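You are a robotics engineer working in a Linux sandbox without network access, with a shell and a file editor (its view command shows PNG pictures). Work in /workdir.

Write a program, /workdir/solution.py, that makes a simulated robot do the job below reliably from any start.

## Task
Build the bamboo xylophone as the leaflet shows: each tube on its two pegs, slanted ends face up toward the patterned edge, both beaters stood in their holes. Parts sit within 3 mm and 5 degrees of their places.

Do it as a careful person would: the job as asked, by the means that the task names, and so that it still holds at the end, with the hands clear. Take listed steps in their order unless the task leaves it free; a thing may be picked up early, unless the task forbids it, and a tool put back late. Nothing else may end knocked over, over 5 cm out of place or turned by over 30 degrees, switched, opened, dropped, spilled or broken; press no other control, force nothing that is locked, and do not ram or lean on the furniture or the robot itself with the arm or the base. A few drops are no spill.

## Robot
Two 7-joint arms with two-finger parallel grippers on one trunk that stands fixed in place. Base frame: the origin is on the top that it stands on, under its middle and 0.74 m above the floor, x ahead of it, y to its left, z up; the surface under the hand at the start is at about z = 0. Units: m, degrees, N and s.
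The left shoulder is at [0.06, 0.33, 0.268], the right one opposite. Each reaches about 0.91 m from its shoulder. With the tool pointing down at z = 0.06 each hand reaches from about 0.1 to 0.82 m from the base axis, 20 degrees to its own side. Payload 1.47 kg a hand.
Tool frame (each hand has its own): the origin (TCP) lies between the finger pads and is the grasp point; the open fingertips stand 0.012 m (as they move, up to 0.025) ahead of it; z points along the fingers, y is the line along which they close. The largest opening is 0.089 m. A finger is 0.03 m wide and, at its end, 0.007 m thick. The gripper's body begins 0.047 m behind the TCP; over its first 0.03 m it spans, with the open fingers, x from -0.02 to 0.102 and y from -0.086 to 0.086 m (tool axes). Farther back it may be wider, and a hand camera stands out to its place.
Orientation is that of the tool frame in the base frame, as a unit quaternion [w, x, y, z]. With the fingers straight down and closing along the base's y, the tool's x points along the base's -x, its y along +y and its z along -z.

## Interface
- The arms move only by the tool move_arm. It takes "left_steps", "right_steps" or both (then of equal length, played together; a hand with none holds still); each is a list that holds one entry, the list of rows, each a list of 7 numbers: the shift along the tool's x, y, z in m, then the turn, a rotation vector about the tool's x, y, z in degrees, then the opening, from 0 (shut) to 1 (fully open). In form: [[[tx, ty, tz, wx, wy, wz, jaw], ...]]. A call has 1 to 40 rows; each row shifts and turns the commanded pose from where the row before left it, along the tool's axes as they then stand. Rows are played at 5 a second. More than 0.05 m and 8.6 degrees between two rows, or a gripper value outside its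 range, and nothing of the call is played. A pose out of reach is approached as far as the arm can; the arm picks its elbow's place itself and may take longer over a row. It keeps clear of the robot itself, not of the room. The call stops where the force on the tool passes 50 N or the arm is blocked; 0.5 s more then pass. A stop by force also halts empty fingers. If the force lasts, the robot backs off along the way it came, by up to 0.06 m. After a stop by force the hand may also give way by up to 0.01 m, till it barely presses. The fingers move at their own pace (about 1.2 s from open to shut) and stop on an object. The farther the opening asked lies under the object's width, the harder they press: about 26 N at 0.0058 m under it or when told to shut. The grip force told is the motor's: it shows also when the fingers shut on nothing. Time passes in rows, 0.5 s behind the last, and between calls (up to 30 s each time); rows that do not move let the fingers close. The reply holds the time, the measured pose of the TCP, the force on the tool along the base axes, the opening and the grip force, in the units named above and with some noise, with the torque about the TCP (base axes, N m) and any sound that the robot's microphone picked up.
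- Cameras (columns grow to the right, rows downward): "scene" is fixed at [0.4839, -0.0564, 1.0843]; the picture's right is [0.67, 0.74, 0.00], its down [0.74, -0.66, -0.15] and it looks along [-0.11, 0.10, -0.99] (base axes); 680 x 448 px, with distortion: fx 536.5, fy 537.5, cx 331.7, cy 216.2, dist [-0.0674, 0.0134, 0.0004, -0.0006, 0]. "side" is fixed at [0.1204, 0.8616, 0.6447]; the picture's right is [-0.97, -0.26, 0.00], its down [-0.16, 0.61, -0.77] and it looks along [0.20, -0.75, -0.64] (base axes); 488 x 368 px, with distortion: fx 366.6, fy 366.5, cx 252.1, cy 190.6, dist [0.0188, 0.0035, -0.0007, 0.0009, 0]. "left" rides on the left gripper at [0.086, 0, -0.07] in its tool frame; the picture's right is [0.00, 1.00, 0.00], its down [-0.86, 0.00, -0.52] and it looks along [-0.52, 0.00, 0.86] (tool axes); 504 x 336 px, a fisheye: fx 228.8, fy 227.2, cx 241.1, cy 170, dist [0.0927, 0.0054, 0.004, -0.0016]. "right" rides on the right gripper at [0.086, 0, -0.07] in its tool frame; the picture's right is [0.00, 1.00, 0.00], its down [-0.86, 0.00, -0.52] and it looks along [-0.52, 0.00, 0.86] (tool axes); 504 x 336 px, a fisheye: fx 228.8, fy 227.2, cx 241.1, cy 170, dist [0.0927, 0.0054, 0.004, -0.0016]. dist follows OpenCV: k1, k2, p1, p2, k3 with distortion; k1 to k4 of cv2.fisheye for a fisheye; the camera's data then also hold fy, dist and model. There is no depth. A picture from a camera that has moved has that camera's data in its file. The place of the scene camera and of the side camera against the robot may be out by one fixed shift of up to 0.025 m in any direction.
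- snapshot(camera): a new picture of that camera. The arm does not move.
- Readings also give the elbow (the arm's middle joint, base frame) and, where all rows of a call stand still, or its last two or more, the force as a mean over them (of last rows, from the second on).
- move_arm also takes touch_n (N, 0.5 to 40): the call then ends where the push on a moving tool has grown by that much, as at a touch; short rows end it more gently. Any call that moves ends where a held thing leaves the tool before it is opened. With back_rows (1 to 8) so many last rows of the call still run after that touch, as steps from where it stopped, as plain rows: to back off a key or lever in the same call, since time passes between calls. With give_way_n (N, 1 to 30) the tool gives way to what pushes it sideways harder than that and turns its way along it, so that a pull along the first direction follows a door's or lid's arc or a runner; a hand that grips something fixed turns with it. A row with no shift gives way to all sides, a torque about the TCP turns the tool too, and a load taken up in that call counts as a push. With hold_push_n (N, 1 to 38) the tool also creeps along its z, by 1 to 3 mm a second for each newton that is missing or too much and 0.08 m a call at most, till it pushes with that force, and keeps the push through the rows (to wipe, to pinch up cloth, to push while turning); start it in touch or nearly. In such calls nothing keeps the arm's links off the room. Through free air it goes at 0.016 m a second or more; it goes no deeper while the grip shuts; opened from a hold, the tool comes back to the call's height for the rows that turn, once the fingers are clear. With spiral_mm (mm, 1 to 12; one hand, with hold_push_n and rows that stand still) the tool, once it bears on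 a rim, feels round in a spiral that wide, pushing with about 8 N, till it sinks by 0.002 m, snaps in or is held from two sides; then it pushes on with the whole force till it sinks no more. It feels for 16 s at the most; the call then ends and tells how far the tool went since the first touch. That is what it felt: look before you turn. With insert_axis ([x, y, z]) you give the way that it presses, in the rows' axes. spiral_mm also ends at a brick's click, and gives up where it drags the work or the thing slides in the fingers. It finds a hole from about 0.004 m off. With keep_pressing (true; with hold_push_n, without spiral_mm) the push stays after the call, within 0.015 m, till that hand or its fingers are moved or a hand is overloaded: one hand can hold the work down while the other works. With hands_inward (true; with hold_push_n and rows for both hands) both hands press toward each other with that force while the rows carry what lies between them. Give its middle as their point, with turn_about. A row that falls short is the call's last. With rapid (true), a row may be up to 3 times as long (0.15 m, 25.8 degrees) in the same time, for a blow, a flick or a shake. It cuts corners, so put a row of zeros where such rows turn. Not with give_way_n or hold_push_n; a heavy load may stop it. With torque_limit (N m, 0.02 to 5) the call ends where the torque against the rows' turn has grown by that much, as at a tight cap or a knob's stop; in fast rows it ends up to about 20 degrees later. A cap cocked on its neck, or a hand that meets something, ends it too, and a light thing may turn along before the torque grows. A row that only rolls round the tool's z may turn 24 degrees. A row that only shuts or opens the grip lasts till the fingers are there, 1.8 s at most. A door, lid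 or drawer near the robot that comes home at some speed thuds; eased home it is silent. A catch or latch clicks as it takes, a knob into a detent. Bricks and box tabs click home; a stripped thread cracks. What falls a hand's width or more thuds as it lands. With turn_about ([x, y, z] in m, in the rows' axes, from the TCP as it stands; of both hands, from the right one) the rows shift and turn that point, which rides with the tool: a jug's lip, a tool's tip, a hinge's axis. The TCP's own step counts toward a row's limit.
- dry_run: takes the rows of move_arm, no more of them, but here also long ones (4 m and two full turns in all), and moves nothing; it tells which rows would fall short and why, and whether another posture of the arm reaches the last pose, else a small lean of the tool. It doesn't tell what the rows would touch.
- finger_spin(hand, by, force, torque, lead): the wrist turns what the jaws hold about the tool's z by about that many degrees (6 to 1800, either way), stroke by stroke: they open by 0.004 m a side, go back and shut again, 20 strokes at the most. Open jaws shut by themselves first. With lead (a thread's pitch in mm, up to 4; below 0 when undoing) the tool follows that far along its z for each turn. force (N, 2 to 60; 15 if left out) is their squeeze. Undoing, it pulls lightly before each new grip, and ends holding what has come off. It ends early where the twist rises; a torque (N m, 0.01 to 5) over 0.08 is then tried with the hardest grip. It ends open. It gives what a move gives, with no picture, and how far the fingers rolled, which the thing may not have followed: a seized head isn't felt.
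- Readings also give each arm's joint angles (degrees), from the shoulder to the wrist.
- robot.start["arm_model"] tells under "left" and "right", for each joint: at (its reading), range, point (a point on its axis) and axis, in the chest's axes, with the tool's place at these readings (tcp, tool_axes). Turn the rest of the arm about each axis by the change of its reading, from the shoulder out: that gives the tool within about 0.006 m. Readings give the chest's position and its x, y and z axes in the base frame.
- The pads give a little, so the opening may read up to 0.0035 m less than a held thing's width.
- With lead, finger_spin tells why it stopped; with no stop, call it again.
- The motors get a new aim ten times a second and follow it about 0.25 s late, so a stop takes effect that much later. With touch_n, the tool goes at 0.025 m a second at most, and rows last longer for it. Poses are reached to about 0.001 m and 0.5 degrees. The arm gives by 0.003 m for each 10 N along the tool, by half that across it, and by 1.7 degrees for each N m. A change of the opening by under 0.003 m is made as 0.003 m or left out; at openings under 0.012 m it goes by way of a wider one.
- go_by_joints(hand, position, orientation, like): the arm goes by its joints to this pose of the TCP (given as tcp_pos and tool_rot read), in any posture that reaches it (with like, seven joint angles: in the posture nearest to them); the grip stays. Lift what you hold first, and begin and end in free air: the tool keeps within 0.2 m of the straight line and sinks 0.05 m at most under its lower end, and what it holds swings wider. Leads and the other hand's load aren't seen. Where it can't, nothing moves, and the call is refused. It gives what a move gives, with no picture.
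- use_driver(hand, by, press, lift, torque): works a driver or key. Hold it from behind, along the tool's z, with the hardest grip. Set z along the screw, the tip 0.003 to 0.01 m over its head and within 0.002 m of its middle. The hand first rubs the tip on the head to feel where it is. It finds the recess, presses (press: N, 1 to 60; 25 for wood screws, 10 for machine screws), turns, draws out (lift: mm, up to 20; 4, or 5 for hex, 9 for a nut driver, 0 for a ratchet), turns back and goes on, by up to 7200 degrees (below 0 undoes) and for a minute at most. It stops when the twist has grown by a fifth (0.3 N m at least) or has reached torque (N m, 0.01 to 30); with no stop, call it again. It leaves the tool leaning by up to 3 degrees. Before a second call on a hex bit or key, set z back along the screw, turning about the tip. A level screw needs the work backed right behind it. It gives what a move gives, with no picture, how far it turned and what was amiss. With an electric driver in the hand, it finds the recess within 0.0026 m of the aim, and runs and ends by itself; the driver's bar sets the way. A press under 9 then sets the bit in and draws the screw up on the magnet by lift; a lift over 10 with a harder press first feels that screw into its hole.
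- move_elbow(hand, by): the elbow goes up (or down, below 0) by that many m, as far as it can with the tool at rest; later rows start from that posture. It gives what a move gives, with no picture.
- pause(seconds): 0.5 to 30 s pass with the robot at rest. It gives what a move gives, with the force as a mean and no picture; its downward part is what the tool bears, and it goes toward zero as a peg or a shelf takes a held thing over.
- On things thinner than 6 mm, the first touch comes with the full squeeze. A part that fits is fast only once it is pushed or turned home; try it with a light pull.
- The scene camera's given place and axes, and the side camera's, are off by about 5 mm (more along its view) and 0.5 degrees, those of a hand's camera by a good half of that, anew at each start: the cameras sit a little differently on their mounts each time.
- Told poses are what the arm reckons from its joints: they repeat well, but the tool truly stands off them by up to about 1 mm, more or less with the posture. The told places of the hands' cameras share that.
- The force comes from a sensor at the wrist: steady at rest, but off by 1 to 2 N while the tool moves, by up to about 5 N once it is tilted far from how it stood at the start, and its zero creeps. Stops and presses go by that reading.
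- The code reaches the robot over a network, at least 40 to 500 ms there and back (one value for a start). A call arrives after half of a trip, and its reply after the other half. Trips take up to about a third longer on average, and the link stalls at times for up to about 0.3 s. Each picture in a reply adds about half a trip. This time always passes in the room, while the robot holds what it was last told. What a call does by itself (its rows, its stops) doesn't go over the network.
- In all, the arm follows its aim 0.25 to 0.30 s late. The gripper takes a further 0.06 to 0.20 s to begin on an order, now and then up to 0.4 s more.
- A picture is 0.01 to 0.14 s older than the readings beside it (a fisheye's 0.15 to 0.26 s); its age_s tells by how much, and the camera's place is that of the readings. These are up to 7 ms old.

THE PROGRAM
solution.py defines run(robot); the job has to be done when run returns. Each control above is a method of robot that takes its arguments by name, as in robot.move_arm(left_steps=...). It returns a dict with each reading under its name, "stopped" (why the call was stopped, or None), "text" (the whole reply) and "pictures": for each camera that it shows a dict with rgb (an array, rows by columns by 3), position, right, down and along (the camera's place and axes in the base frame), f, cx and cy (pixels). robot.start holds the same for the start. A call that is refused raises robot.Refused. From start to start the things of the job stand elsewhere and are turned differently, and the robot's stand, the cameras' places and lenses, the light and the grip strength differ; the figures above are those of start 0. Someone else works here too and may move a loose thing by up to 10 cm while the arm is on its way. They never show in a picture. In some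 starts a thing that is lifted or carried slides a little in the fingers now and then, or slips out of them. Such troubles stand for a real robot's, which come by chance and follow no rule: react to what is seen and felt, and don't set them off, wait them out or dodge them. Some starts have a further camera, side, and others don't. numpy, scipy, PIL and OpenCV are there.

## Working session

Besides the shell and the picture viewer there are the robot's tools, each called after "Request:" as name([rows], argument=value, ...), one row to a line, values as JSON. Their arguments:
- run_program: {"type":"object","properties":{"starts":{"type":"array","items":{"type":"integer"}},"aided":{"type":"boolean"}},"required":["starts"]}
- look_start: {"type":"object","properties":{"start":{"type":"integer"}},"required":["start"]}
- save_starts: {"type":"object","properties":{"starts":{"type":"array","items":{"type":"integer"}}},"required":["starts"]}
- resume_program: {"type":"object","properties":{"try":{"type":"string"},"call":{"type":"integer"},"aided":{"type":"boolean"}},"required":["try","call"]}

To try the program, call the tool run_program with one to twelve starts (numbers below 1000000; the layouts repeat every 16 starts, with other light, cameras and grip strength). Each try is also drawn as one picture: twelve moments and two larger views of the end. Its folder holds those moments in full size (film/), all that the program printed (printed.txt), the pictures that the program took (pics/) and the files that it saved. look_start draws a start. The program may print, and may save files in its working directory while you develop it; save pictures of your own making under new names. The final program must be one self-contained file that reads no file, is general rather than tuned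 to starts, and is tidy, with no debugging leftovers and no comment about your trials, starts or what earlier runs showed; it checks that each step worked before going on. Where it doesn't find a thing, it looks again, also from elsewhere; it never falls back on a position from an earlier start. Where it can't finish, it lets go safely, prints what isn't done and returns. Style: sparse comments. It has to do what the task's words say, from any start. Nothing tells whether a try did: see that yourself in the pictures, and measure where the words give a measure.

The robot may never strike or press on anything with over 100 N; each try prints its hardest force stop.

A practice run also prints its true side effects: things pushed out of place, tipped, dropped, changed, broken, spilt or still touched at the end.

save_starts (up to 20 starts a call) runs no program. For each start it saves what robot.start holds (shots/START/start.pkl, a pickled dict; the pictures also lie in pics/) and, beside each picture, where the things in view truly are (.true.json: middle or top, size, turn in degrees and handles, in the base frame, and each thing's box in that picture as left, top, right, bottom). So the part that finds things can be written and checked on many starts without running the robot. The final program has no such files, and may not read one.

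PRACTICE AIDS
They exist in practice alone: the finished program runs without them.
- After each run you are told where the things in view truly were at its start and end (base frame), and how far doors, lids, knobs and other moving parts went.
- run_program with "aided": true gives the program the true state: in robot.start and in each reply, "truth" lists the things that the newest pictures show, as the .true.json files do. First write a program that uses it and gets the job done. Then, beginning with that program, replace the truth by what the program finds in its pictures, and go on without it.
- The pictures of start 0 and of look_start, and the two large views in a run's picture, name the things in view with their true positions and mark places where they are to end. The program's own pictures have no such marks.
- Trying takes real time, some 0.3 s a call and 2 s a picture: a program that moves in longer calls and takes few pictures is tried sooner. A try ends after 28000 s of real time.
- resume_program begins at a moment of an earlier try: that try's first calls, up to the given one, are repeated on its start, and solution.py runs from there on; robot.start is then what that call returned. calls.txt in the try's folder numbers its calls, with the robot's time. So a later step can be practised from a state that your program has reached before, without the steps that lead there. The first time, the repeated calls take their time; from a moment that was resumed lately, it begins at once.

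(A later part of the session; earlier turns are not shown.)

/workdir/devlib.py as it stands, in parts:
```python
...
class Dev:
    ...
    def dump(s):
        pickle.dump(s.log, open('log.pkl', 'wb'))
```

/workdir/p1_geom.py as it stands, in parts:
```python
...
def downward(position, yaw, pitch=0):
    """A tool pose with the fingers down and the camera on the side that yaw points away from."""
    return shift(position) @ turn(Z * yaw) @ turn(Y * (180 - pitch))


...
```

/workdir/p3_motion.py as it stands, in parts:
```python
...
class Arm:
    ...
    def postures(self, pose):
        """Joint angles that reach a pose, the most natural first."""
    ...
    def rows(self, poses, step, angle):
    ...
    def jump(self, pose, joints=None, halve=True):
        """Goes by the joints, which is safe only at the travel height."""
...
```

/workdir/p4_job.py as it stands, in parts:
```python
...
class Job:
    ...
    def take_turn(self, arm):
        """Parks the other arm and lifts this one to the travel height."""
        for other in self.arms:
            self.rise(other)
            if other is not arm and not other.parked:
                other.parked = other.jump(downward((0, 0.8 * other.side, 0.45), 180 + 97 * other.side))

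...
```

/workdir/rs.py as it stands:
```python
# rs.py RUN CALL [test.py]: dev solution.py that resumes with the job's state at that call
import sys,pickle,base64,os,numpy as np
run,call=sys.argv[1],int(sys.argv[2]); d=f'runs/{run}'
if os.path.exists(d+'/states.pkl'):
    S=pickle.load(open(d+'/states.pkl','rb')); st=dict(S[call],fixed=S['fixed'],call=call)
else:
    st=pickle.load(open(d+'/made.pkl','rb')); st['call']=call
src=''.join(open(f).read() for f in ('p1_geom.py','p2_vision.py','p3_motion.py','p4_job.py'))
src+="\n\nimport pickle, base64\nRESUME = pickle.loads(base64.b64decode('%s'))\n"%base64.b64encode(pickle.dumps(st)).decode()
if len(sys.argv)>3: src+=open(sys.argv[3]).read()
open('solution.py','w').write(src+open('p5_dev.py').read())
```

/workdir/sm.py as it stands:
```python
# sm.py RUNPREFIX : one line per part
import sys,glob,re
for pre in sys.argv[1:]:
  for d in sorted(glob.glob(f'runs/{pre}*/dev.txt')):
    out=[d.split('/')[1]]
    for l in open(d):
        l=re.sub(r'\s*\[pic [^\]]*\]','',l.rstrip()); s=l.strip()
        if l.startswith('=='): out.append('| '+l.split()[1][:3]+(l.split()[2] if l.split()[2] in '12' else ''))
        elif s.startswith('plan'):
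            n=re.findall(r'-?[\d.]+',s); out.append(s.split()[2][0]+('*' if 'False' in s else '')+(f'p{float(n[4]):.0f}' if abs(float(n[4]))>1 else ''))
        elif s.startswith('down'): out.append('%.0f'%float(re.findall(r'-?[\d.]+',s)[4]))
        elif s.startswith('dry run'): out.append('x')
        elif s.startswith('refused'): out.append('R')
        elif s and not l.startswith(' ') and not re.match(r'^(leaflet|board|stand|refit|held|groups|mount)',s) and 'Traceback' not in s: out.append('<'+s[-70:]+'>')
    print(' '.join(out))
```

Request:
run_program(starts=[21,22,23,24,25,26])

```text
start 21: the program ran to its end; ended at 1098 s after 658 calls; force stops 0; side effects: none; picture: runs/026_start21/film.png
truly, at the start (base frame, m): xylophone board middle [0.434, -0.011, 0.009], turned 174.0 degrees; trestle middle [0.311, -0.285, 0.07], turned -111.0 degrees; beater middle [0.357, -0.17, 0.063], turned -111.0 degrees; trestle middle [0.356, -0.303, 0.07], turned -111.0 degrees; beater middle [0.402, -0.187, 0.063], turned -111.0 degrees; pink banded bamboo tube middle [0.29, 0.327, 0.009], turned -98.0 degrees; purple banded bamboo tube middle [0.105, -0.234, 0.009], turned -71.0 degrees; blue banded bamboo tube middle [0.328, 0.221, 0.009], turned -91.0 degrees; teal banded bamboo tube middle [0.274, 0.45, 0.009], turned -102.0 degrees; green banded bamboo tube middle [0.128, -0.029, 0.009], turned 138.0 degrees; yellow banded bamboo tube middle [0.237, 0.16, 0.009], turned -107.0 degrees; orange banded bamboo tube middle [0.311, 0.391, 0.009], turned -90.0 degrees; red banded bamboo tube middle [0.335, 0.277, 0.009], turned -90.0 degrees; trestle stand middle [0.339, -0.281, 0.009], turned -111.0 degrees; lantern leaflet middle [0.551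, -0.38, 0.133], turned 90.0 degrees; xylophone leaflet middle [0.553, 0.374, 0.133], turned -92.0 degrees
truly, at the end (base frame, m): xylophone board middle [0.435, -0.011, 0.009], turned 174.0 degrees; trestle middle [0.439, 0.028, 0.07], turned 167.0 degrees; beater middle [0.561, -0.048, 0.063], turned -96.0 degrees; trestle middle [0.43, -0.051, 0.07], turned -179.0 degrees; beater middle [0.566, 0.001, 0.063], turned -51.0 degrees; pink banded bamboo tube middle [0.534, -0.022, 0.066], turned 174.0 degrees; purple banded bamboo tube middle [0.506, -0.019, 0.074], turned 174.0 degrees; blue banded bamboo tube middle [0.478, -0.016, 0.082], turned 174.0 degrees; teal banded bamboo tube middle [0.45, -0.013, 0.09], turned 174.0 degrees; green banded bamboo tube middle [0.422, -0.01, 0.098], turned 174.0 degrees; yellow banded bamboo tube middle [0.395, -0.006, 0.106], turned 174.0 degrees; orange banded bamboo tube middle [0.367, -0.005, 0.114], turned 174.0 degrees; red banded bamboo tube middle [0.339, -0.001, 0.122], turned 174.0 degrees
there is no way to carry the purple tube; looking again
the green tube does not lie as it did; looking again
the green tube does not lie as it did; looking again
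The xylophone is built.
cpu 99 pics 145

start 22: the program ran to its end; ended at 859 s after 563 calls; force stops 0; side effects: none; picture: runs/026_start22/film.png
truly, at the start (base frame, m): xylophone board middle [0.377, 0.101, 0.009], turned -82.0 degrees; trestle middle [0.356, -0.26, 0.07], turned -84.0 degrees; beater middle [0.344, -0.136, 0.063], turned -84.0 degrees; trestle middle [0.404, -0.255, 0.07], turned -84.0 degrees; beater middle [0.392, -0.131, 0.063], turned -84.0 degrees; pink banded bamboo tube middle [0.209, 0.291, 0.009], turned -54.0 degrees; purple banded bamboo tube middle [0.194, -0.027, 0.009], turned 24.0 degrees; blue banded bamboo tube middle [0.539, 0.035, 0.009], turned 158.0 degrees; teal banded bamboo tube middle [0.198, 0.568, 0.009], turned -62.0 degrees; green banded bamboo tube middle [0.113, -0.175, 0.009], turned 101.0 degrees; yellow banded bamboo tube middle [0.168, 0.137, 0.009], turned 11.0 degrees; orange banded bamboo tube middle [0.355, 0.449, 0.009], turned -74.0 degrees; red banded bamboo tube middle [0.284, 0.37, 0.009], turned -87.0 degrees; lantern leaflet middle [0.551, -0.28, 0.133], turned 90.0 degrees; trestle stand middle [0.378, -0.244, 0.009], turned -84.0 degrees; grooved post middle [0.715, 0.275, 0.073], turned 90.0 degrees
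truly, at the end (base frame, m): xylophone board middle [0.377, 0.101, 0.009], turned -82.0 degrees; trestle middle [0.338, 0.094, 0.07], turned -89.0 degrees; beater middle [0.333, 0.225, 0.063], turned -36.0 degrees; trestle middle [0.416, 0.105, 0.07], turned -75.0 degrees; beater middle [0.383, 0.231, 0.063], turned -36.0 degrees; pink banded bamboo tube middle [0.363, 0.198, 0.066], turned -81.0 degrees; purple banded bamboo tube middle [0.367, 0.17, 0.074], turned -82.0 degrees; blue banded bamboo tube middle [0.371, 0.143, 0.082], turned -82.0 degrees; teal banded bamboo tube middle [0.375, 0.115, 0.09], turned -82.0 degrees; green banded bamboo tube middle [0.38, 0.087, 0.098], turned -82.0 degrees; yellow banded bamboo tube middle [0.383, 0.06, 0.106], turned -82.0 degrees; orange banded bamboo tube middle [0.388, 0.032, 0.114], turned -82.0 degrees; red banded bamboo tube middle [0.392, 0.004, 0.122], turned -82.0 degrees
The xylophone is built.
cpu 64 pics 111

start 23: the program ran to its end; ended at 818 s after 611 calls; force stops 0; side effects: none; picture: runs/026_start23/film.png
truly, at the start (base frame, m): xylophone board middle [0.405, 0.033, 0.009], turned 174.0 degrees; trestle middle [0.33, -0.287, 0.07], turned -101.0 degrees; beater middle [0.354, -0.165, 0.063], turned -101.0 degrees; trestle middle [0.377, -0.296, 0.07], turned -101.0 degrees; beater middle [0.401, -0.174, 0.063], turned -101.0 degrees; pink banded bamboo tube middle [0.16, 0.2, 0.009], turned -63.0 degrees; purple banded bamboo tube middle [0.205, -0.241, 0.009], turned 180.0 degrees; blue banded bamboo tube middle [0.327, 0.195, 0.009], turned 75.0 degrees; teal banded bamboo tube middle [0.259, 0.438, 0.009], turned -97.0 degrees; green banded bamboo tube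 middle [0.186, -0.019, 0.009], turned 32.0 degrees; yellow banded bamboo tube middle [0.346, 0.261, 0.009], turned -89.0 degrees; orange banded bamboo tube middle [0.165, 0.532, 0.009], turned 100.0 degrees; red banded bamboo tube middle [0.318, 0.37, 0.009], turned -79.0 degrees; lantern leaflet middle [0.551, -0.33, 0.133], turned 90.0 degrees; xylophone leaflet middle [0.558, 0.381, 0.133], turned -93.0 degrees; trestle stand middle [0.356, -0.278, 0.009], turned -101.0 degrees
truly, at the end (base frame, m): xylophone board middle [0.406, 0.032, 0.009], turned 174.0 degrees; trestle middle [0.409, 0.072, 0.07], turned 167.0 degrees; beater middle [0.536, 0.045, 0.063], turned -51.0 degrees; trestle middle [0.401, -0.007, 0.07], turned -179.0 degrees; beater middle [0.531, -0.005, 0.063], turned -51.0 degrees; pink banded bamboo tube middle [0.504, 0.022, 0.066], turned 174.0 degrees; purple banded bamboo tube middle [0.476, 0.025, 0.074], turned 174.0 degrees; blue banded bamboo tube middle [0.449, 0.028, 0.082], turned 174.0 degrees; teal banded bamboo tube middle [0.421, 0.03, 0.09], turned 174.0 degrees; green banded bamboo tube middle [0.393, 0.034, 0.098], turned 174.0 degrees; yellow banded bamboo tube middle [0.365, 0.036, 0.106], turned 174.0 degrees; orange banded bamboo tube middle [0.338, 0.04, 0.114], turned 174.0 degrees; red banded bamboo tube middle [0.309, 0.043, 0.122], turned 174.0 degrees
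the beater 1 leans
The xylophone is built.
cpu 74 pics 137

start 24: the program ran to its end; ended at 801 s after 568 calls; force stops 0; side effects: none; picture: runs/026_start24/film.png
truly, at the start (base frame, m): xylophone board middle [0.42, 0.11, 0.009], turned 91.0 degrees; trestle middle [0.365, -0.261, 0.07], turned -88.0 degrees; beater middle [0.363, -0.137, 0.063], turned -88.0 degrees; trestle middle [0.413, -0.26, 0.07], turned -88.0 degrees; beater middle [0.411, -0.135, 0.063], turned -88.0 degrees; pink banded bamboo tube middle [0.197, 0.474, 0.009], turned 74.0 degrees; purple banded bamboo tube middle [0.219, -0.046, 0.009], turned -3.0 degrees; blue banded bamboo tube middle [0.295, 0.311, 0.009], turned -110.0 degrees; teal banded bamboo tube middle [0.312, 0.533, 0.009], turned -93.0 degrees; green banded bamboo tube middle [0.192, -0.194, 0.009], turned -68.0 degrees; yellow banded bamboo tube middle [0.147, 0.174, 0.009], turned 33.0 degrees; orange banded bamboo tube middle [0.346, 0.608, 0.009], turned 75.0 degrees; red banded bamboo tube middle [0.319, 0.385, 0.009], turned -99.0 degrees; trestle stand middle [0.389, -0.247, 0.009], turned -88.0 degrees; lantern leaflet middle [0.551, -0.28, 0.133], turned 90.0 degrees; xylophone leaflet middle [0.559, 0.48, 0.133], turned -90.0 degrees
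truly, at the end (base frame, m): xylophone board middle [0.421, 0.11, 0.009], turned 91.0 degrees; trestle middle [0.461, 0.112, 0.07], turned 84.0 degrees; beater middle [0.449, -0.016, 0.063], turned -89.0 degrees; trestle middle [0.381, 0.111, 0.07], turned 98.0 degrees; beater middle [0.4, -0.02, 0.063], turned -89.0 degrees; pink banded bamboo tube middle [0.423, 0.012, 0.066], turned 91.0 degrees; purple banded bamboo tube middle [0.423, 0.039, 0.074], turned 91.0 degrees; blue banded bamboo tube middle [0.422, 0.068, 0.082], turned 91.0 degrees; teal banded bamboo tube middle [0.421, 0.095, 0.09], turned 91.0 degrees; green banded bamboo tube middle [0.421, 0.123, 0.098], turned 91.0 degrees; yellow banded bamboo tube middle [0.421, 0.151, 0.106], turned 91.0 degrees; orange banded bamboo tube middle [0.42, 0.18, 0.114], turned 91.0 degrees; red banded bamboo tube middle [0.419, 0.207, 0.122], turned 91.0 degrees
the beater 1 leans
The xylophone is built.
cpu 70 pics 122

start 25: the program ran to its end; ended at 868 s after 653 calls; force stops 0; side effects: none; picture: runs/026_start25/film.png
truly, at the start (base frame, m): xylophone board middle [0.452, -0.009, 0.009], turned 0.0 degrees; trestle middle [0.342, -0.331, 0.07], turned -94.0 degrees; beater middle [0.353, -0.207, 0.063], turned -94.0 degrees; trestle middle [0.39, -0.335, 0.07], turned -94.0 degrees; beater middle [0.401, -0.211, 0.063], turned -94.0 degrees; pink banded bamboo tube middle [0.312, 0.53, 0.009], turned -77.0 degrees; purple banded bamboo tube middle [0.216, -0.314, 0.009], turned -98.0 degrees; blue banded bamboo tube middle [0.244, 0.11, 0.009], turned -90.0 degrees; teal banded bamboo tube middle [0.252, 0.411, 0.009], turned -170.0 degrees; green banded bamboo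 tube middle [0.159, -0.155, 0.009], turned 0.0 degrees; yellow banded bamboo tube middle [0.209, -0.009, 0.009], turned 174.0 degrees; orange banded bamboo tube middle [0.264, 0.293, 0.009], turned -84.0 degrees; red banded bamboo tube middle [0.204, 0.231, 0.009], turned -98.0 degrees; lantern leaflet middle [0.551, -0.38, 0.133], turned 90.0 degrees; grooved post middle [0.715, 0.175, 0.073], turned 90.0 degrees; trestle stand middle [0.367, -0.32, 0.009], turned -94.0 degrees
truly, at the end (base frame, m): xylophone board middle [0.451, -0.011, 0.009], turned 0.0 degrees; trestle middle [0.453, 0.029, 0.07], turned 7.0 degrees; beater middle [0.322, -0.036, 0.063], turned -90.0 degrees; trestle middle [0.453, -0.05, 0.07], turned -7.0 degrees; beater middle [0.324, 0.014, 0.063], turned -88.0 degrees; pink banded bamboo tube middle [0.354, -0.01, 0.066], turned 0.0 degrees; purple banded bamboo tube middle [0.381, -0.01, 0.074], turned -1.0 degrees; blue banded bamboo tube middle [0.409, -0.01, 0.082], turned -1.0 degrees; teal banded bamboo tube middle [0.437, -0.011, 0.09], turned -1.0 degrees; green banded bamboo tube middle [0.465, -0.01, 0.098], turned 0.0 degrees; yellow banded bamboo tube middle [0.494, -0.011, 0.106], turned 0.0 degrees; orange banded bamboo tube middle [0.521, -0.01, 0.114], turned 0.0 degrees; red banded bamboo tube middle [0.55, -0.011, 0.122], turned 0.0 degrees
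the beater 1 leans
the beater 2 leans
the beater 1 leans
The xylophone is built.
cpu 73 pics 138

start 26: the program ran to its end; ended at 920 s after 595 calls; force stops 0; side effects: none; picture: runs/026_start26/film.png
truly, at the start (base frame, m): xylophone board middle [0.455, -0.213, 0.009], turned -175.0 degrees; trestle middle [0.269, -0.531, 0.07], turned -111.0 degrees; beater middle [0.314, -0.415, 0.063], turned -111.0 degrees; trestle middle [0.314, -0.548, 0.07], turned -111.0 degrees; beater middle [0.359, -0.432, 0.063], turned -111.0 degrees; pink banded bamboo tube middle [0.176, 0.056, 0.009], turned -138.0 degrees; purple banded bamboo tube middle [0.22, -0.337, 0.009], turned 95.0 degrees; blue banded bamboo tube middle [0.158, -0.122, 0.009], turned 1.0 degrees; teal banded bamboo tube middle [0.186, 0.2, 0.009], turned -139.0 degrees; green banded bamboo tube middle [0.052, -0.497, 0.009], turned -163.0 degrees; yellow banded bamboo tube middle [0.417, -0.061, 0.009], turned 86.0 degrees; orange banded bamboo tube middle [0.343, 0.073, 0.009], turned -97.0 degrees; red banded bamboo tube middle [0.348, 0.013, 0.009], turned -92.0 degrees; lantern leaflet middle [0.551, -0.58, 0.133], turned 90.0 degrees; trestle stand middle [0.296, -0.527, 0.009], turned -111.0 degrees; xylophone leaflet middle [0.559, 0.18, 0.133], turned -90.0 degrees
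truly, at the end (base frame, m): xylophone board middle [0.456, -0.213, 0.009], turned -175.0 degrees; trestle middle [0.451, -0.174, 0.07], turned 178.0 degrees; beater middle [0.581, -0.178, 0.063], turned -86.0 degrees; trestle middle [0.458, -0.253, 0.07], turned -169.0 degrees; beater middle [0.585, -0.228, 0.063], turned -68.0 degrees; pink banded bamboo tube middle [0.553, -0.206, 0.066], turned -176.0 degrees; purple banded bamboo tube middle [0.526, -0.208, 0.074], turned -176.0 degrees; blue banded bamboo tube middle [0.498, -0.211, 0.082], turned -176.0 degrees; teal banded bamboo tube middle [0.47, -0.213, 0.09], turned -175.0 degrees; green banded bamboo tube middle [0.442, -0.215, 0.098], turned -175.0 degrees; yellow banded bamboo tube middle [0.414, -0.217, 0.106], turned -175.0 degrees; orange banded bamboo tube middle [0.387, -0.219, 0.114], turned -176.0 degrees; red banded bamboo tube middle [0.359, -0.222, 0.122], turned -176.0 degrees
the green tube does not lie as it did; looking again
the beater 1 leans
The xylophone is built.
cpu 67 pics 127
```

```bash
cd /workdir && python3 sm.py 026; grep -n -B12 -A6 "no way to carry" runs/026_start21/dev.txt | cut -c1-260
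```

```text
026_start21 | tre1 r 1 | tre2 l 1 | pin r x r -1 | pur lp15 <there is no way to carry the purple tube; looking again> | pur lp-15 1 | blu l 0 | tea lp15 -0 | gre l <the green tube does not lie as it did; looking again> | gre l* <the green tube does not lie as it did; looking again> | gre l* | gre l -0 | yel r -0 | ora l 13 0 | red l -0 | bea1 l 0 | bea2 l -0 <The xylophone is built.>
026_start22 | tre1 r 0 | tre2 r 1 | pin r x r x rp15 x rp-15 x r x r x rp15 x rp-15 x r x r x rp15 x rp-15 x r* x r* x r*p15 x r* x r* x r* x r* x r*p-15 x r* | pin r -1 | pur r -0 | blu l 1 | tea l 0 | gre l -0 | yel r 0 | ora l 0 | red lp15 0 | bea1 l 0 | bea2 l 0 <The xylophone is built.>
026_start23 | tre1 r 0 | tre2 l 13 1 | pin r -0 | pur l x l 1 | blu l 1 | tea lp15 -0 | gre l 1 | yel l 0 | ora lp15 13 13 21 1 | red l 13 12 16 20 0 | bea1 l 0 <the beater 1 leans> | bea1 l -0 | bea2 l 0 <The xylophone is built.>
026_start24 | tre1 r 10 1 | tre2 r 1 | pin lp30 0 | pur l 1 | blu r x r -0 | tea l 1 | gre l 0 | yel r 0 | ora l 0 | red l 17 11 4 | bea1 l 0 <the beater 1 leans> | bea1 l -0 | bea2 l 0 <The xylophone is built.>
026_start25 | tre1 r 9 1 | tre2 r 1 | pin l -0 | pur l x lp15 x l x rp30 -0 | blu r 0 | tea rp-15 x rp15 x rp30 x rp-30 x lp30 0 | gre l 0 | yel l -0 | ora r -0 | red r 0 | bea1 r 0 <the beater 1 leans> | bea1 r 1 | bea2 r 0 <the beater 2 leans> | bea2 r -0 <the beater 1 leans> | bea1 l 0 <The xylophone is built.>
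026_start26 | tre1 r 1 | tre2 r 1 | pin r -0 | pur l x lp15 x l x rp30 1 | blu l 1 | tea r -0 | gre rp30 <the green tube does not lie as it did; looking again> | gre rp15 0 | yel l 0 | ora l 0 | red l 1 | bea1 r -0 <the beater 1 leans> | bea1 r -0 | bea2 r -0 <The xylophone is built.>
84-   [pic 35 c164 t=281]   held [ 0.06  0.03 -0.02  0.02 -0.04 -0.69] [0.86 0.89 0.86] 0.0179
85-   is at [ 0.5  -0.76 -0.58  0.22  0.02 -0.67]
86-   [pic 36 c168 t=286]   base board [ 0.2  -0.68 -0.24 -0.1  -0.06  0.04] [0.93 0.91 0.  ]
87-   check pink tube [-0.28 -0.88 -0.14 -0.05  0.04  0.02] [0.93 0.8  0.73] [ 0.84 -0.38 -0.14]
88-== purple tube 286.4 232.4
89-   options 20 20
90-   plan True left [ -6.55  -3.22  22.9  177.86  14.85 171.72] 5.22 [71.93  2.65 -0.94 93.77 15.47 76.13 86.  ] [ 44.9   35.36  -3.75  82.14  -6.97  76.13 -53.21] height 0.19
91-   [pic 37 c177 t=305]   check purple tube [ 0.64  0.04 -0.56 -0.28 -0.16 -1.35] [0.91 0.91 0.6 ] [-0.59 -0.24 -0.56]
92-   [pic 38 c180 t=309]   check purple tube [ 0.43 -0.04 -0.29  0.1  -0.09 -0.31] [0.88 0.91 0.82] [-0.42 -0.1  -0.29]
93-   at pick [ 0.26 -0.06 -0.72 -0.1  -0.11  0.08] [ 0.1  0.4 -0.1]
94-   gripped 0.0185 [-0.4  0.6  1.2] [-0.03  0.34 -1.42 -0.09 -0.13 -0.04]
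95-   [pic 39 c187 t=318]   held [ 0.78  0.08 -0.63 -0.99 -0.47  3.42] [0.89 0.91 0.84] 0.0185
96:there is no way to carry the purple tube; looking again
97-   [pic 40 c189 t=321]   held [ 0.03 -0.01 -0.03  0.02 -0.02 -0.03] [0.86 0.91 0.84] 0.0185
98-   [pic 41 c193 t=324]   held [ 0.05 -0.05 -0.02 -0.01  0.   -0.19] [0.89 0.91 0.8 ] 0.0185
99-   laid [ 0.23  0.62  0.08 -0.07 -0.27 -0.04] [0.4 0.5 0.3]
100-   [pic 42 c198 t=334]   check purple tube [-0.68 -0.18 -0.35  0.16 -0.02  0.29] [0.91 0.91 0.86] [ 0.58  0.38 -0.36]
101-   [pic 43 c205 t=350]   [pic 44 c208 t=354]   [pic 45 c211 t=357]   [pic 46 c216 t=368]   [pic 47 c219 t=372]   [pic 48 c222 t=376]   base board [-0.4   0.33 -0.29  0.04  0.07  0.  ] [0.83 0.42 0.74]
102-   base stand [ 2.2   0.05  0.56 -0.83  0.08 -0.08] [0.47 0.98 0.04]
```

View /workdir/runs/026_start21/film.png

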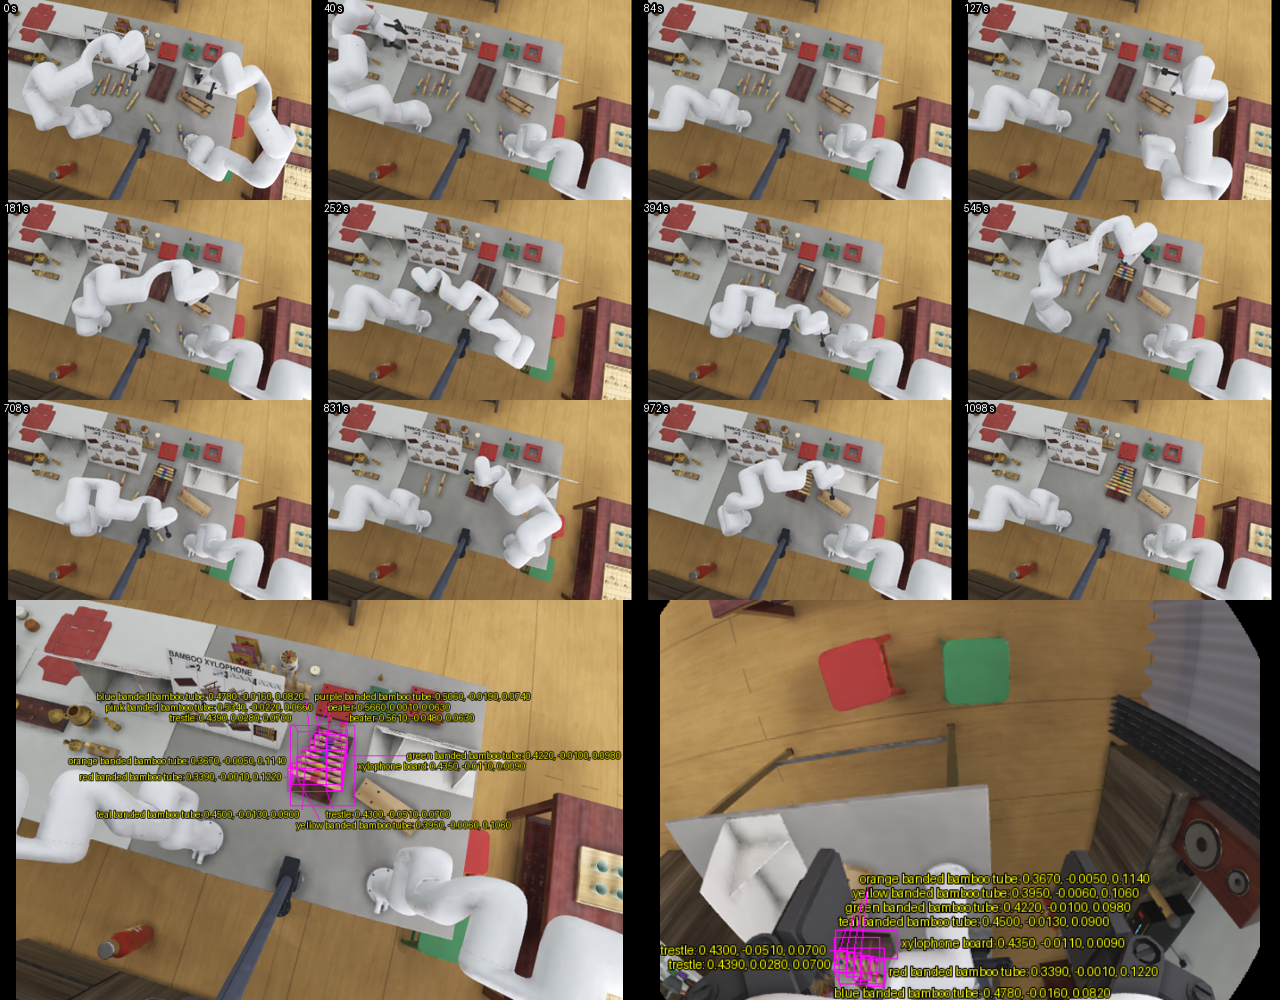

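```bash
cd /workdir && awk '/== green tube/,/== yellow/' runs/026_start21/dev.txt | cut -c1-230 | head -90
```

```text
== green tube 361.3 541.5
   options 28 28
   plan True left [  0.   -0.   19.3  -0.    0.  180. ] 1.18 [ 79.16 -21.22  -0.02 114.67  -0.08  86.6  127.  ] [ 60.68  10.47 -18.34 117.62   4.57  53.05 123.41] height 0.19
   [pic 70 c328 t=554]   check green tube [-0.91  0.03 -0.22  0.02 -0.31  0.41] [0.94 0.91 0.93] [-0.64 -0.65 -0.22]
   [pic 71 c331 t=559]   check green tube [ -7.56  -1.77   1.78   0.67   0.37 -58.06] [0.1  0.14 0.  ] [-3.77 -6.8   1.73]
the green tube does not lie as it did; looking again
   [pic 72 c337 t=573]   [pic 73 c340 t=577]   [pic 74 c343 t=580]   [pic 75 c346 t=585]   [pic 76 c351 t=598]   [pic 77 c354 t=601]   [pic 78 c357 t=605]   [pic 79 c360 t=609]   base board [-1.1   0.63  0.36  0.03 -0.01 -0.02] [0
   base stand [ 0.14  0.13 -0.32  0.08 -0.01  0.01] [0.57 0.95 0.03]
   check pink tube [-0.24 -0.76 -0.01 -0.02 -0.07 -0.05] [0.93 0.33 0.83] [ 0.73 -0.33 -0.01]
   check purple tube [-0.02 -0.38 -0.05  0.13 -0.09 -1.54] [0.89 0.   0.73] [ 0.37 -0.06 -0.05]
   check blue tube [-0.1  -0.26  0.19  0.47 -0.07 -3.19] [0.92 0.18 0.88] [ 0.24 -0.12  0.19]
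   check teal tube [-0.37  0.44  0.08  0.33 -0.02 -1.36] [0.99 0.5  0.9 ] [-0.48 -0.32  0.08]
   check yellow tube [ 0.46 -0.08  0.25 -0.02 -0.07  1.15] [0.98 0.75 0.69] [-0.42  0.22  0.25]
   check orange tube [ 0.87  0.15  0.46  0.11 -0.09 -2.07] [0.95 0.83 0.83] [-0.87 -0.14  0.46]
   check red tube [ 0.36  0.16  0.39 -0.   -0.    0.58] [0.98 0.56 0.85] [-0.36 -0.16  0.39]
   check beater 1 [ 0.    0.    0.   -0.    0.12 -0.18] [0.89 0.97 0.  ] [ 0.22 -0.32 -0.  ]
   check beater 2 [-0.   -0.    0.   -0.    0.09 -0.04] [0.89 0.92 0.  ] [ 0.01 -0.17 -0.  ]
   candidate green tube 0.97 [ 73.26 -66.94   8.78  46.78  -0.75  24.13]
   located green tube 0.97 [  74.85  -65.62    8.12 -133.35    0.31 -177.32] tilt 177 [0.95 0.48 0.9 ]
== green tube 589.9 608.6
   options 0 0
   options 108 934
   plan False left [-35.     6.31  22.01  -0.     0.   164.  ] 4.45 [ 71.9   -4.48   3.83  97.25   8.68 100.89 -57.  ] [ 68.69  10.28   1.57 132.5    8.22  52.05 -70.63] height 0.07
   [pic 80 c366 t=633]   check green tube [  0.01   0.15   0.31 179.84  -0.12 177.05] [0.97 0.91 0.84] [ 0.1  -0.11  0.31]
the green tube does not lie as it did; looking again
   [pic 81 c372 t=647]   [pic 82 c375 t=650]   [pic 83 c378 t=655]   [pic 84 c381 t=659]   [pic 85 c386 t=673]   [pic 86 c389 t=677]   [pic 87 c392 t=680]   [pic 88 c395 t=684]   base board [ 0.36  0.13 -0.02 -0.02  0.    0.  ] [0
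   base stand [-0.08  0.32 -0.08  0.16 -0.01  0.04] [0.51 0.97 0.02]
   check pink tube [ 0.03 -0.54  0.15 -0.05 -0.11 -0.04] [0.86 0.7  0.78] [ 0.54 -0.03  0.15]
   check purple tube [ 0.14 -0.24  0.03 -0.11 -0.1  -0.27] [0.81 0.   0.78] [0.25 0.11 0.03]
   check blue tube [-0.07 -0.38  0.06  0.39 -0.08 -0.43] [0.92 0.5  0.78] [ 0.37 -0.11  0.06]
   check teal tube [-0.29  0.38  0.03  0.31  0.   -0.61] [0.97 0.33 0.86] [-0.41 -0.25  0.03]
   check yellow tube [-0.    0.26 -0.28  0.1  -0.01  0.27] [0.97 0.58 0.72] [-0.08 -0.25 -0.28]
   check orange tube [-0.05  0.02 -0.34 -0.03  0.17  0.21] [0.98 0.74 0.85] [ 0.05 -0.02 -0.34]
   check red tube [ 0.37  0.07 -0.08  0.18  0.05  0.1 ] [0.97 0.63 0.86] [-0.37 -0.07 -0.08]
   check beater 1 [ 0.   -0.    0.   -0.    0.12 -0.06] [0.84 0.95 0.  ] [ 0.02 -0.23 -0.  ]
   check beater 2 [-0.    0.    0.    0.    0.14 -0.  ] [0.81 0.96 0.  ] [-0.09 -0.23 -0.  ]
   candidate green tube 0.97 [ 75.05 -66.22   9.81  45.93  -1.3   27.76]
   located green tube 0.97 [ 74.65 -65.38   8.01  46.29  -0.53   0.59] tilt 1 [0.96 0.41 0.91]
== green tube 664.1 684.1
   options 0 0
   options 100 930
   plan False left [  35.     -6.31   22.01 -180.      0.    164.  ] 4.38 [ 74.58  -4.32   1.46  97.05   8.31 101.04 -57.  ] [ 71.15  10.28  -0.91 132.49   8.76  52.11 -71.06] height 0.07
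   [pic 89 c401 t=709]   check green tube [-0.3  -0.11  0.21  0.24  0.07 -0.51] [0.95 0.91 0.83] [-0.13 -0.29  0.21]
   [pic 90 c404 t=714]   check green tube [ 0.16 -0.35  0.57 -0.    0.05 -0.1 ] [0.95 0.91 0.57] [ 0.36 -0.12  0.57]
   at pick [-0.13 -0.61  0.29  0.06 -0.23  0.  ] [-0.7  0.9 -0.3]
   gripped 0.0192 [-0.5  0.7 -0.3] [-0.21 -0.55  0.31  0.06 -0.23  0.  ]
   [pic 91 c411 t=723]   held [-0.33  0.13  0.22 -0.08  0.21 -0.85] [0.92 0.91 0.79] 0.0192
   [pic 92 c415 t=727]   held [-0.02 -0.05  0.   -0.05  0.06  0.03] [0.92 0.91 0.79] 0.0192
   laid [ 0.38  0.2   0.52  0.   -0.07  0.1 ] [-0.6  1.   0.4]
   [pic 93 c420 t=736]   check green tube [ 0.25  1.02  0.36 -0.1  -0.16 -0.8 ] [0.96 0.91 0.62] [-0.54  0.9   0.37]
== green tube 664.1 735.5
   options 40 40
   plan True left [ -0.    0.   19.3 180.    0.  180. ] 0.02 [ 80.89 -15.12  -1.88 109.28  -0.68  85.96 -56.  ] [ 62.61  10.51 -20.22 117.7    4.71  52.74 -56.61] height 0.19
   [pic 94 c427 t=745]   check green tube [ 0.02 -0.08 -0.27  0.03 -0.04 -0.38] [0.95 0.91 0.73] [ 0.07 -0.04 -0.27]
   [pic 95 c430 t=749]   check green tube [ 0.28  0.08  0.01  0.02 -0.17  0.81] [0.92 0.91 0.82] [0.15 0.25 0.01]
   at pick [-0.86 -0.13  0.13  0.26  0.17 -0.02] [-0.6  0.2  0.2]
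   gripped 0.0179 [-0.8  0.3  0.2] [-0.93 -0.06  0.23 -0.25  0.21  0.09]
   [pic 96 c437 t=758]   held [-0.34 -0.06  0.28 -0.53  0.06 -0.29] [0.92 0.91 0.76] 0.0179
   [pic 97 c441 t=765]   held [-0.17  0.05  0.16  0.03  0.14  0.27] [0.91 0.91 0.71] 0.0179
   base board [ 0.11  0.15  0.27 -0.04  0.    0.08] [0.81 0.6  0.52]
   align [ 0.35 -0.77 35.41  0.04  0.13  0.09]
   [pic 98 c444 t=768]   held [-0.07 -0.01  0.07 -0.    0.05 -0.06] [0.91 0.91 0.82] 0.0179
   base board [ 0.01  0.24  0.42 -0.02  0.01  0.01] [0.81 0.72 0.48]
   align [ 0.31 -0.84 26.57  0.05  0.16  0.05]
   down 0.0 0.0 [ 0.68  0.5  -0.13] [-0.3  0.5  0.2] stopped in row 21 (left hand): the force on the tool changed by as much as was a
   [pic 99 c448 t=776]   held [-0.05  0.    0.1   0.02 -0.08 -0.24] [0.91 0.89 0.82] 0.0179
   is at [ 0.37 -0.62 -0.02  0.07  0.09 -0.2 ]
   [pic 100 c452 t=782]   base board [ 0.54 -0.54 -0.95 -0.03 -0.02 -0.09] [0.9 0.  0. ]
   check green tube [-0.05 -1.01  0.08  0.13 -0.06  0.03] [0.95 0.81 0.73] [ 0.99 -0.16  0.08]
== yellow tube 664.1 781.7
```

```bash
cd /workdir && awk '/== pink tube/,/== purple/' runs/026_start22/dev.txt | cut -c1-330 | head -50; grep -h "dry run\|refused" runs/02[3-6]_*/dev.txt | sed 's/[-0-9.]\+/N/g' | cut -c1-250 | sort | uniq -c | sort -rn | head -20
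```

```text
== pink tube 205.2 78.9
   options 44 44
   plan True right [  -0.     2.8   19.9 -180.     0.  -172. ] 1.09 [71.58 13.16  1.68 78.66  5.97 83.29 37.  ] [65.37 29.59 -7.45 96.02  9.01 50.91 45.12] height 0.12
   dry run: right hand would fall short: row 2, 3, 4 (row 2: the arm would meet the other arm; short by 0.083 m and 0.0 degrees; another posture of the arm reaches the last pose)
   plan True right [  0.    2.8  19.9  -0.    0.  172. ] 1.09 [  71.58   13.16    1.68   78.66    5.97   83.29 -143.  ] [  65.37   29.59   -7.45   96.02    9.01   50.91 -134.88] height 0.12
   dry run: right hand would fall short: row 2, 3, 4 (row 2: the arm would meet the other arm; short by 0.083 m and 0.0 degrees; another posture of the arm reaches the last pose)
   plan True right [ -6.55   0.    22.32 180.    15.   180.  ] 1.59 [ 68.81  37.8    7.13  38.78   5.53 115.19  41.  ] [56.62 44.65 -0.48 68.19  9.73 79.53 45.37] height 0.12
   dry run: right hand would fall short: row 2, 3, 4 (row 2: the arm would meet the other arm; short by 0.185 m and 0.0 degrees; another posture of the arm reaches the last pose)
   plan True right [ -6.55   0.    22.32  -0.   -15.   180.  ] 1.59 [  68.81   37.8     7.13   38.78    5.53  115.19 -139.  ] [  56.62   44.65   -0.48   68.19    9.73   79.53 -134.63] height 0.12
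   dry run: right hand would fall short: row 2, 3, 4 (row 2: the arm would meet the other arm; short by 0.185 m and 0.0 degrees; another posture of the arm reaches the last pose)
   plan True right [ -0.    0.   19.3 180.    0.  180. ] 1.73 [75.95 18.73  0.85 69.5  -0.31 91.74 41.  ] [66.84 34.62 -7.75 86.64  3.06 61.23 50.41] height 0.12
   dry run: right hand would fall short: row 2, 3, 4 (row 2: the arm would meet the other arm; short by 0.193 m and 0.0 degrees; no clear posture reaches the last pose from here; it does with the tool turned by [12.0, 9.0, 0.0] degrees about the base axes)
   plan True right [  0.   -0.   19.3  -0.    0.  180. ] 1.73 [  75.95   18.73    0.85   69.5    -0.31   91.74 -139.  ] [  66.84   34.62   -7.75   86.64    3.06   61.23 -129.59] height 0.12
   dry run: right hand would fall short: row 2, 3, 4 (row 2: the arm would meet the other arm; short by 0.193 m and 0.0 degrees; no clear posture reaches the last pose from here; it does with the tool turned by [2.0, 15.0, 0.0] degrees about the base axes)
   plan True right [  -6.55    3.22   22.9  -177.86   14.85 -171.72] 2.64 [ 63.9   28.23   7.48  55.72  11.77 103.89  36.  ] [55.06 38.37 -0.72 79.66 15.77 69.62 38.84] height 0.12
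   dry run: right hand would fall short: row 2, 3, 4 (row 2: the arm would meet the other arm; short by 0.061 m and 0.0 degrees; another posture of the arm reaches the last pose)
   plan True right [ -6.55   3.22  22.9    2.14 -14.85 171.72] 2.64 [  63.9    28.23    7.48   55.72   11.77  103.89 -144.  ] [  55.06   38.37   -0.72   79.66   15.77   69.62 -141.16] height 0.12
   dry run: right hand would fall short: row 2, 3, 4 (row 2: the arm would meet the other arm; short by 0.062 m and 0.0 degrees; another posture of the arm reaches the last pose)
   plan True right [  -0.     2.8   19.9 -180.     0.  -172. ] 2.89 [71.58 13.16  1.68 78.66  5.97 83.29 37.  ] [65.37 29.59 -7.45 96.02  9.01 50.91 45.12] height 0.12
   dry run: right hand would fall short: row 2, 3, 4 (row 2: the arm would meet the other arm; short by 0.074 m and 0.0 degrees; another posture of the arm reaches the last pose)
   plan True right [  0.    2.8  19.9  -0.    0.  172. ] 2.89 [  71.58   13.16    1.68   78.66    5.97   83.29 -143.  ] [  65.37   29.59   -7.45   96.02    9.01   50.91 -134.88] height 0.12
   dry run: right hand would fall short: row 2, 3, 4 (row 2: the arm would meet the other arm; short by 0.074 m and 0.0 degrees; another posture of the arm reaches the last pose)
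   plan True right [ -6.55   0.    22.32 180.    15.   180.  ] 3.39 [ 68.81  37.8    7.13  38.78   5.53 115.19  41.  ] [56.62 44.65 -0.48 68.19  9.73 79.53 45.37] height 0.12
   dry run: right hand would fall short: row 2, 3, 4 (row 2: the arm would meet the other arm; short by 0.177 m and 0.0 degrees; another posture of the arm reaches the last pose)
   plan True right [ -6.55   0.    22.32  -0.   -15.   180.  ] 3.39 [  68.81   37.8     7.13   38.78    5.53  115.19 -139.  ] [  56.62   44.65   -0.48   68.19    9.73   79.53 -134.63] height 0.12
   dry run: right hand would fall short: row 2, 3, 4 (row 2: the arm would meet the other arm; short by 0.177 m and 0.0 degrees; another posture of the arm reaches the last pose)
   options 282 763
   plan False right [  -0.     2.8   19.9 -180.     0.  -172. ] 1.31 [71.58 13.16  1.68 78.66  5.97 83.29 37.  ] [72.02 46.24 -7.38 79.22 11.36 47.86 60.04] height 0.06
   dry run: right hand would fall short: row 2, 3, 4 (row 2: the arm would meet the other arm; short by 0.084 m and 0.0 degrees; another posture of the arm reaches the last pose)
   plan False right [  0.    2.8  19.9  -0.    0.  172. ] 1.31 [  71.58   13.16    1.68   78.66    5.97   83.29 -143.  ] [  72.02   46.24   -7.38   79.22   11.36   47.86 -119.96] height 0.06
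   dry run: right hand would fall short: row 2, 3, 4 (row 2: the arm would meet the other arm; short by 0.084 m and 0.0 degrees; another posture of the arm reaches the last pose)
   plan False right [ -6.55   0.    22.32 180.    15.   180.  ] 1.82 [ 68.81  37.8    7.13  38.78   5.53 115.19  41.  ] [ 68.26  48.53  10.55  71.17 -11.78  76.    -9.4 ] height 0.07
   dry run: right hand would fall short: row 2, 3, 4 (row 2: the arm would meet the other arm; short by 0.185 m and 0.0 degrees; another posture of the arm reaches the last pose)
   plan False right [ -0.    0.   19.3 180.    0.  180. ] 1.96 [75.95 18.73  0.85 69.5  -0.31 91.74 41.  ] [71.65 53.23 -6.77 64.8   6.11 62.29 64.64] height 0.06
   dry run: right hand would fall short: row 2, 3, 4 (row 2: the arm would meet the other arm; short by 0.193 m and 0.0 degrees; no clear posture reaches the last pose from here; it does with the tool turned by [12.0, 9.0, 0.0] degrees about the base axes)
   plan False right [  0.   -0.   19.3  -0.    0.  180. ] 1.96 [  75.95   18.73    0.85   69.5    -0.31   91.74 -139.  ] [  71.65   53.23   -6.77   64.8     6.11   62.29 -115.36] height 0.06
   dry run: right hand would fall short: row 2, 3, 4 (row 2: the arm would meet the other arm; short by 0.193 m and 0.0 degrees; no clear posture reaches the last pose from here; it does with the tool turned by [2.0, 15.0, 0.0] degrees about the base axes)
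   plan False right [-35.    0.   19.3 180.    0.  180. ] 2.03 [74.08 18.72  0.71 69.5  -0.27 91.73 39.  ] [68.43 57.49 -6.59 57.13  6.09 65.67 62.27] height 0.06
   dry run: right hand would fall short: row 2, 3, 4 (row 2: the arm would meet the other arm; short by 0.137 m and 0.0 degrees; another posture of the arm reaches the last pose)
   plan False right [-35.   -0.   19.3  -0.    0.  180. ] 2.03 [  74.08   18.72    0.71   69.5    -0.27   91.73 -141.  ] [  68.43   57.49   -6.59   57.13    6.09   65.67 -117.73] height 0.06
   dry run: right hand would fall short: row 2, 3, 4 (row 2: the arm would meet the other arm; short by 0.137 m and 0.0 degrees; another posture of the arm reaches the last pose)
   plan False right [ -6.55   0.    22.32  -0.   -15.   180.  ] 2.14 [  68.81   37.8     7.13   38.78    5.53  115.19 -139.  ] [ 89.26  28.25 -17.25 113.3   26.68  27.36 -37.52] height 0.07
   dry run: right hand would fall short: row 2, 3, 4 (row 2: the arm would meet the other arm; short by 0.185 m and 0.0 degrees; another posture of the arm reaches the last pose)
   plan False right [  0.     6.31  22.01  -0.     0.   164.  ] 2.4 [  63.61    8.8     6.4    86.39   12.56   76.03 -148.  ] [  70.03   41.25   -4.79   90.28   16.6    34.77 -125.76] height 0.07
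   [pic 30 c181 t=305]   check pink tube [ 0.    0.11 -0.8   0.11 -0.75  1.64] [0.93 0.91 0.91] [ 0.06 -0.09 -0.8 ]
   [pic 31 c184 t=309]   check pink tube [-0.01  0.33  0.29  0.06  0.18  0.48] [0.93 0.91 0.93] [ 0.2  -0.26  0.29]
   at pick [ 0.43 -0.4  -0.74  0.08  0.01 -0.25] [0.1 0.6 0.5]
   gripped 0.0192 [0.1 0.5 0.9] [ 0.45 -0.23 -0.79  0.08  0.05 -0.14]
   [pic 32 c191 t=317]   held [ 0.04 -0.11  0.4   0.31 -0.22 -1.99] [0.9  0.91 0.8 ] 0.0192
   [pic 33 c195 t=322]   held [-0.02 -0.05 -0.02 -0.05  0.08 -0.  ] [0.92 0.91 0.89] 0.0192
     30    dry run: right hand would fall short: row N, N, N (row N: the arm would meet the other arm; short by N m and N degrees; another posture of the arm reaches the last pose)
      5    dry run: right hand would fall short: row N, N, N (row N: the arm would meet the other arm; short by N m and N degrees; no clear posture reaches the last pose from here; it does with the tool turned by [N, N, N] degrees about the base axes)
      5    dry run: left hand would fall short: row N, N, N (row N: the arm would meet the other arm; short by N m and N degrees; no clear posture reaches the last pose from here; it does with the tool turned by [N, N, N] degrees about the base axes)
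      4    dry run: left hand would fall short: row N, N, N (row N: the arm would meet the other arm; short by N m and N degrees; another posture of the arm reaches the last pose)
      1    refused [ N N  N    N      N    N  ] [  N  N  N  N   N    N  N  ] it found no way there; nothing moved
```

```bash
cd /workdir && grep -n "pic [0-9]* c" runs/026_start22/dev.txt | sed -n 1,12p | cut -c1-200; cat > t9.py <<'E'
def TEST(job):
    import re
    arm, other = job.arms
    job.take_turn(arm)
    data = []
    rng = np.random.default_rng(1)
    park = downward((0, 0.8, 0.45), 277)
    alts = other.postures(park)
    print('park', other.joints, other.reply['left_elbow'])
    for mode in range(2):
        if mode:
            park2 = downward((-0.05, 0.92, 0.40), 277)
            other.jump(park2)
            print('park', other.joints, other.reply['left_elbow'])
        rng = np.random.default_rng(1)
        for yaw in (0, 90, 180, 270):
            if not arm.jump(downward((0.30, 0.12, 0.37), yaw)): continue
            for k in range(30):
                target = downward((rng.uniform(0.13, 0.27), rng.uniform(0.15, 0.42), rng.uniform(0.0, 0.1)), yaw + rng.uniform(-40, 40), rng.choice([0, 0, 15, -15, 30, -30]))
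                text = arm.robot.dry_run(right_steps=[arm.rows([target], 1, 90)])['text']
                data.append((mode, arm.joints, arm.aim, target, other.joints, text))
    pickle.dump(data, open('self.pkl', 'wb'))
    raise SystemExit
E
```

```text
1:   [pic 0 c8 t=12]   [pic 1 c11 t=15]   [pic 2 c14 t=19]   [pic 3 c17 t=22]   [pic 4 c21 t=32]   [pic 5 c24 t=36]   [pic 6 c27 t=40]   [pic 7 c30 t=42]   leaflet 0.74 [ 549.65 -282.84    0.     89.6
15:   [pic 8 c34 t=57]   [pic 9 c37 t=60]   [pic 10 c43 t=69]   [pic 11 c46 t=72]   groups [ 0.1  -0.74 -0.11 -0.07 -0.09 -0.1  -0.11 -0.19  0.11 -0.01 -0.05  0.03] 0.09750334426475443
17:   [pic 12 c53 t=84]   [pic 13 c56 t=88]   [pic 14 c62 t=96]   [pic 15 c65 t=100]   groups [ 0.34  0.05 -0.11 -0.1   0.   -0.03  0.05  0.69  0.08 -0.05 -0.06 -0.05] 0.10663849557948801
31:   [pic 16 c73 t=126]   check trestle 1 [-1.02 -0.19  0.22  0.34 -0.19 -0.18] [0.73 0.63 0.75] [-0.29  0.99  0.22]
32:   [pic 17 c76 t=130]   check trestle 1 [-0.44  0.08  0.09  0.12  0.13  0.05] [0.68 0.65 0.69] [0.03 0.44 0.09]
35:   [pic 18 c83 t=138]   held [-0.67 -0.11  0.    0.12  0.08 -0.28] [0.67 0.64 0.81] 0.0111
36:   [pic 19 c87 t=146]   held [ 0.11  0.   -0.17 -0.07 -0.28  0.15] [0.66 0.56 0.74] 0.0111
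39:   [pic 20 c90 t=150]   held [-0.02 -0.01 -0.01  0.01  0.05  0.  ] [0.7  0.46 0.81] 0.0111
43:   [pic 21 c94 t=156]   held [ 0.05 -0.01  0.    0.03 -0.03 -0.06] [0.69 0.51 0.67] 0.0111
45:   [pic 22 c98 t=161]   base board [ 0.    0.18 -0.29 -0.03  0.   -0.  ] [0.95 0.91 0.  ]
50:   [pic 23 c106 t=171]   check trestle 2 [-0.96 -0.87  0.13  0.42 -0.31 -0.32] [0.7  0.68 0.8 ] [-0.96  0.87  0.13]
51:   [pic 24 c109 t=175]   check trestle 2 [-0.47  0.38  0.29  0.07  0.31  0.2 ] [0.68 0.7  0.69] [0.33 0.51 0.28]
```

```bash
cd /workdir && python3 rs.py 026_start22 66 t9.py
```

```text
(no output)
```

Request:
resume_program(try="026_start22", call=66)

```text
start 22: the program ran to its end; ended at 181 s after 251 calls; force stops 0; side effects: none; picture: runs/027_start22/film.png
truly, at the start (base frame, m): xylophone board middle [0.377, 0.101, 0.009], turned -82.0 degrees; trestle middle [0.356, -0.26, 0.07], turned -84.0 degrees; beater middle [0.344, -0.136, 0.063], turned -84.0 degrees; trestle middle [0.404, -0.255, 0.07], turned -84.0 degrees; beater middle [0.392, -0.131, 0.063], turned -84.0 degrees; pink banded bamboo tube middle [0.209, 0.291, 0.009], turned -54.0 degrees; purple banded bamboo tube middle [0.194, -0.027, 0.009], turned 24.0 degrees; blue banded bamboo tube middle [0.539, 0.035, 0.009], turned 158.0 degrees; teal banded bamboo tube middle [0.198, 0.568, 0.009], turned -62.0 degrees; green banded bamboo tube middle [0.113, -0.175, 0.009], turned 101.0 degrees; yellow banded bamboo tube middle [0.168, 0.137, 0.009], turned 11.0 degrees; orange banded bamboo tube middle [0.355, 0.449, 0.009], turned -74.0 degrees; red banded bamboo tube middle [0.284, 0.37, 0.009], turned -87.0 degrees; lantern leaflet middle [0.551, -0.28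, 0.133], turned 90.0 degrees; trestle stand middle [0.378, -0.244, 0.009], turned -84.0 degrees; grooved post middle [0.715, 0.275, 0.073], turned 90.0 degrees
truly, at the end (base frame, m): xylophone board middle [0.377, 0.101, 0.009], turned -82.0 degrees; trestle middle [0.356, -0.26, 0.07], turned -84.0 degrees; beater middle [0.344, -0.136, 0.063], turned -84.0 degrees; trestle middle [0.404, -0.255, 0.07], turned -84.0 degrees; beater middle [0.392, -0.131, 0.063], turned -84.0 degrees; pink banded bamboo tube middle [0.209, 0.291, 0.009], turned -54.0 degrees; purple banded bamboo tube middle [0.194, -0.027, 0.009], turned 24.0 degrees; blue banded bamboo tube middle [0.539, 0.035, 0.009], turned 158.0 degrees; teal banded bamboo tube middle [0.198, 0.568, 0.009], turned -62.0 degrees; green banded bamboo tube middle [0.113, -0.175, 0.009], turned 101.0 degrees; yellow banded bamboo tube middle [0.168, 0.137, 0.009], turned 11.0 degrees; orange banded bamboo tube middle [0.355, 0.449, 0.009], turned -74.0 degrees; red banded bamboo tube middle [0.284, 0.37, 0.009], turned -87.0 degrees
park [-95.3   4.7  -2.3  74.3   0.4 101.   -0.6] [0.051, 0.4062, 0.556]
park [-95.3   4.7  -2.3  74.3   0.4 101.   -0.6] [0.051, 0.4062, 0.556]
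cpu 0 pics 0
```

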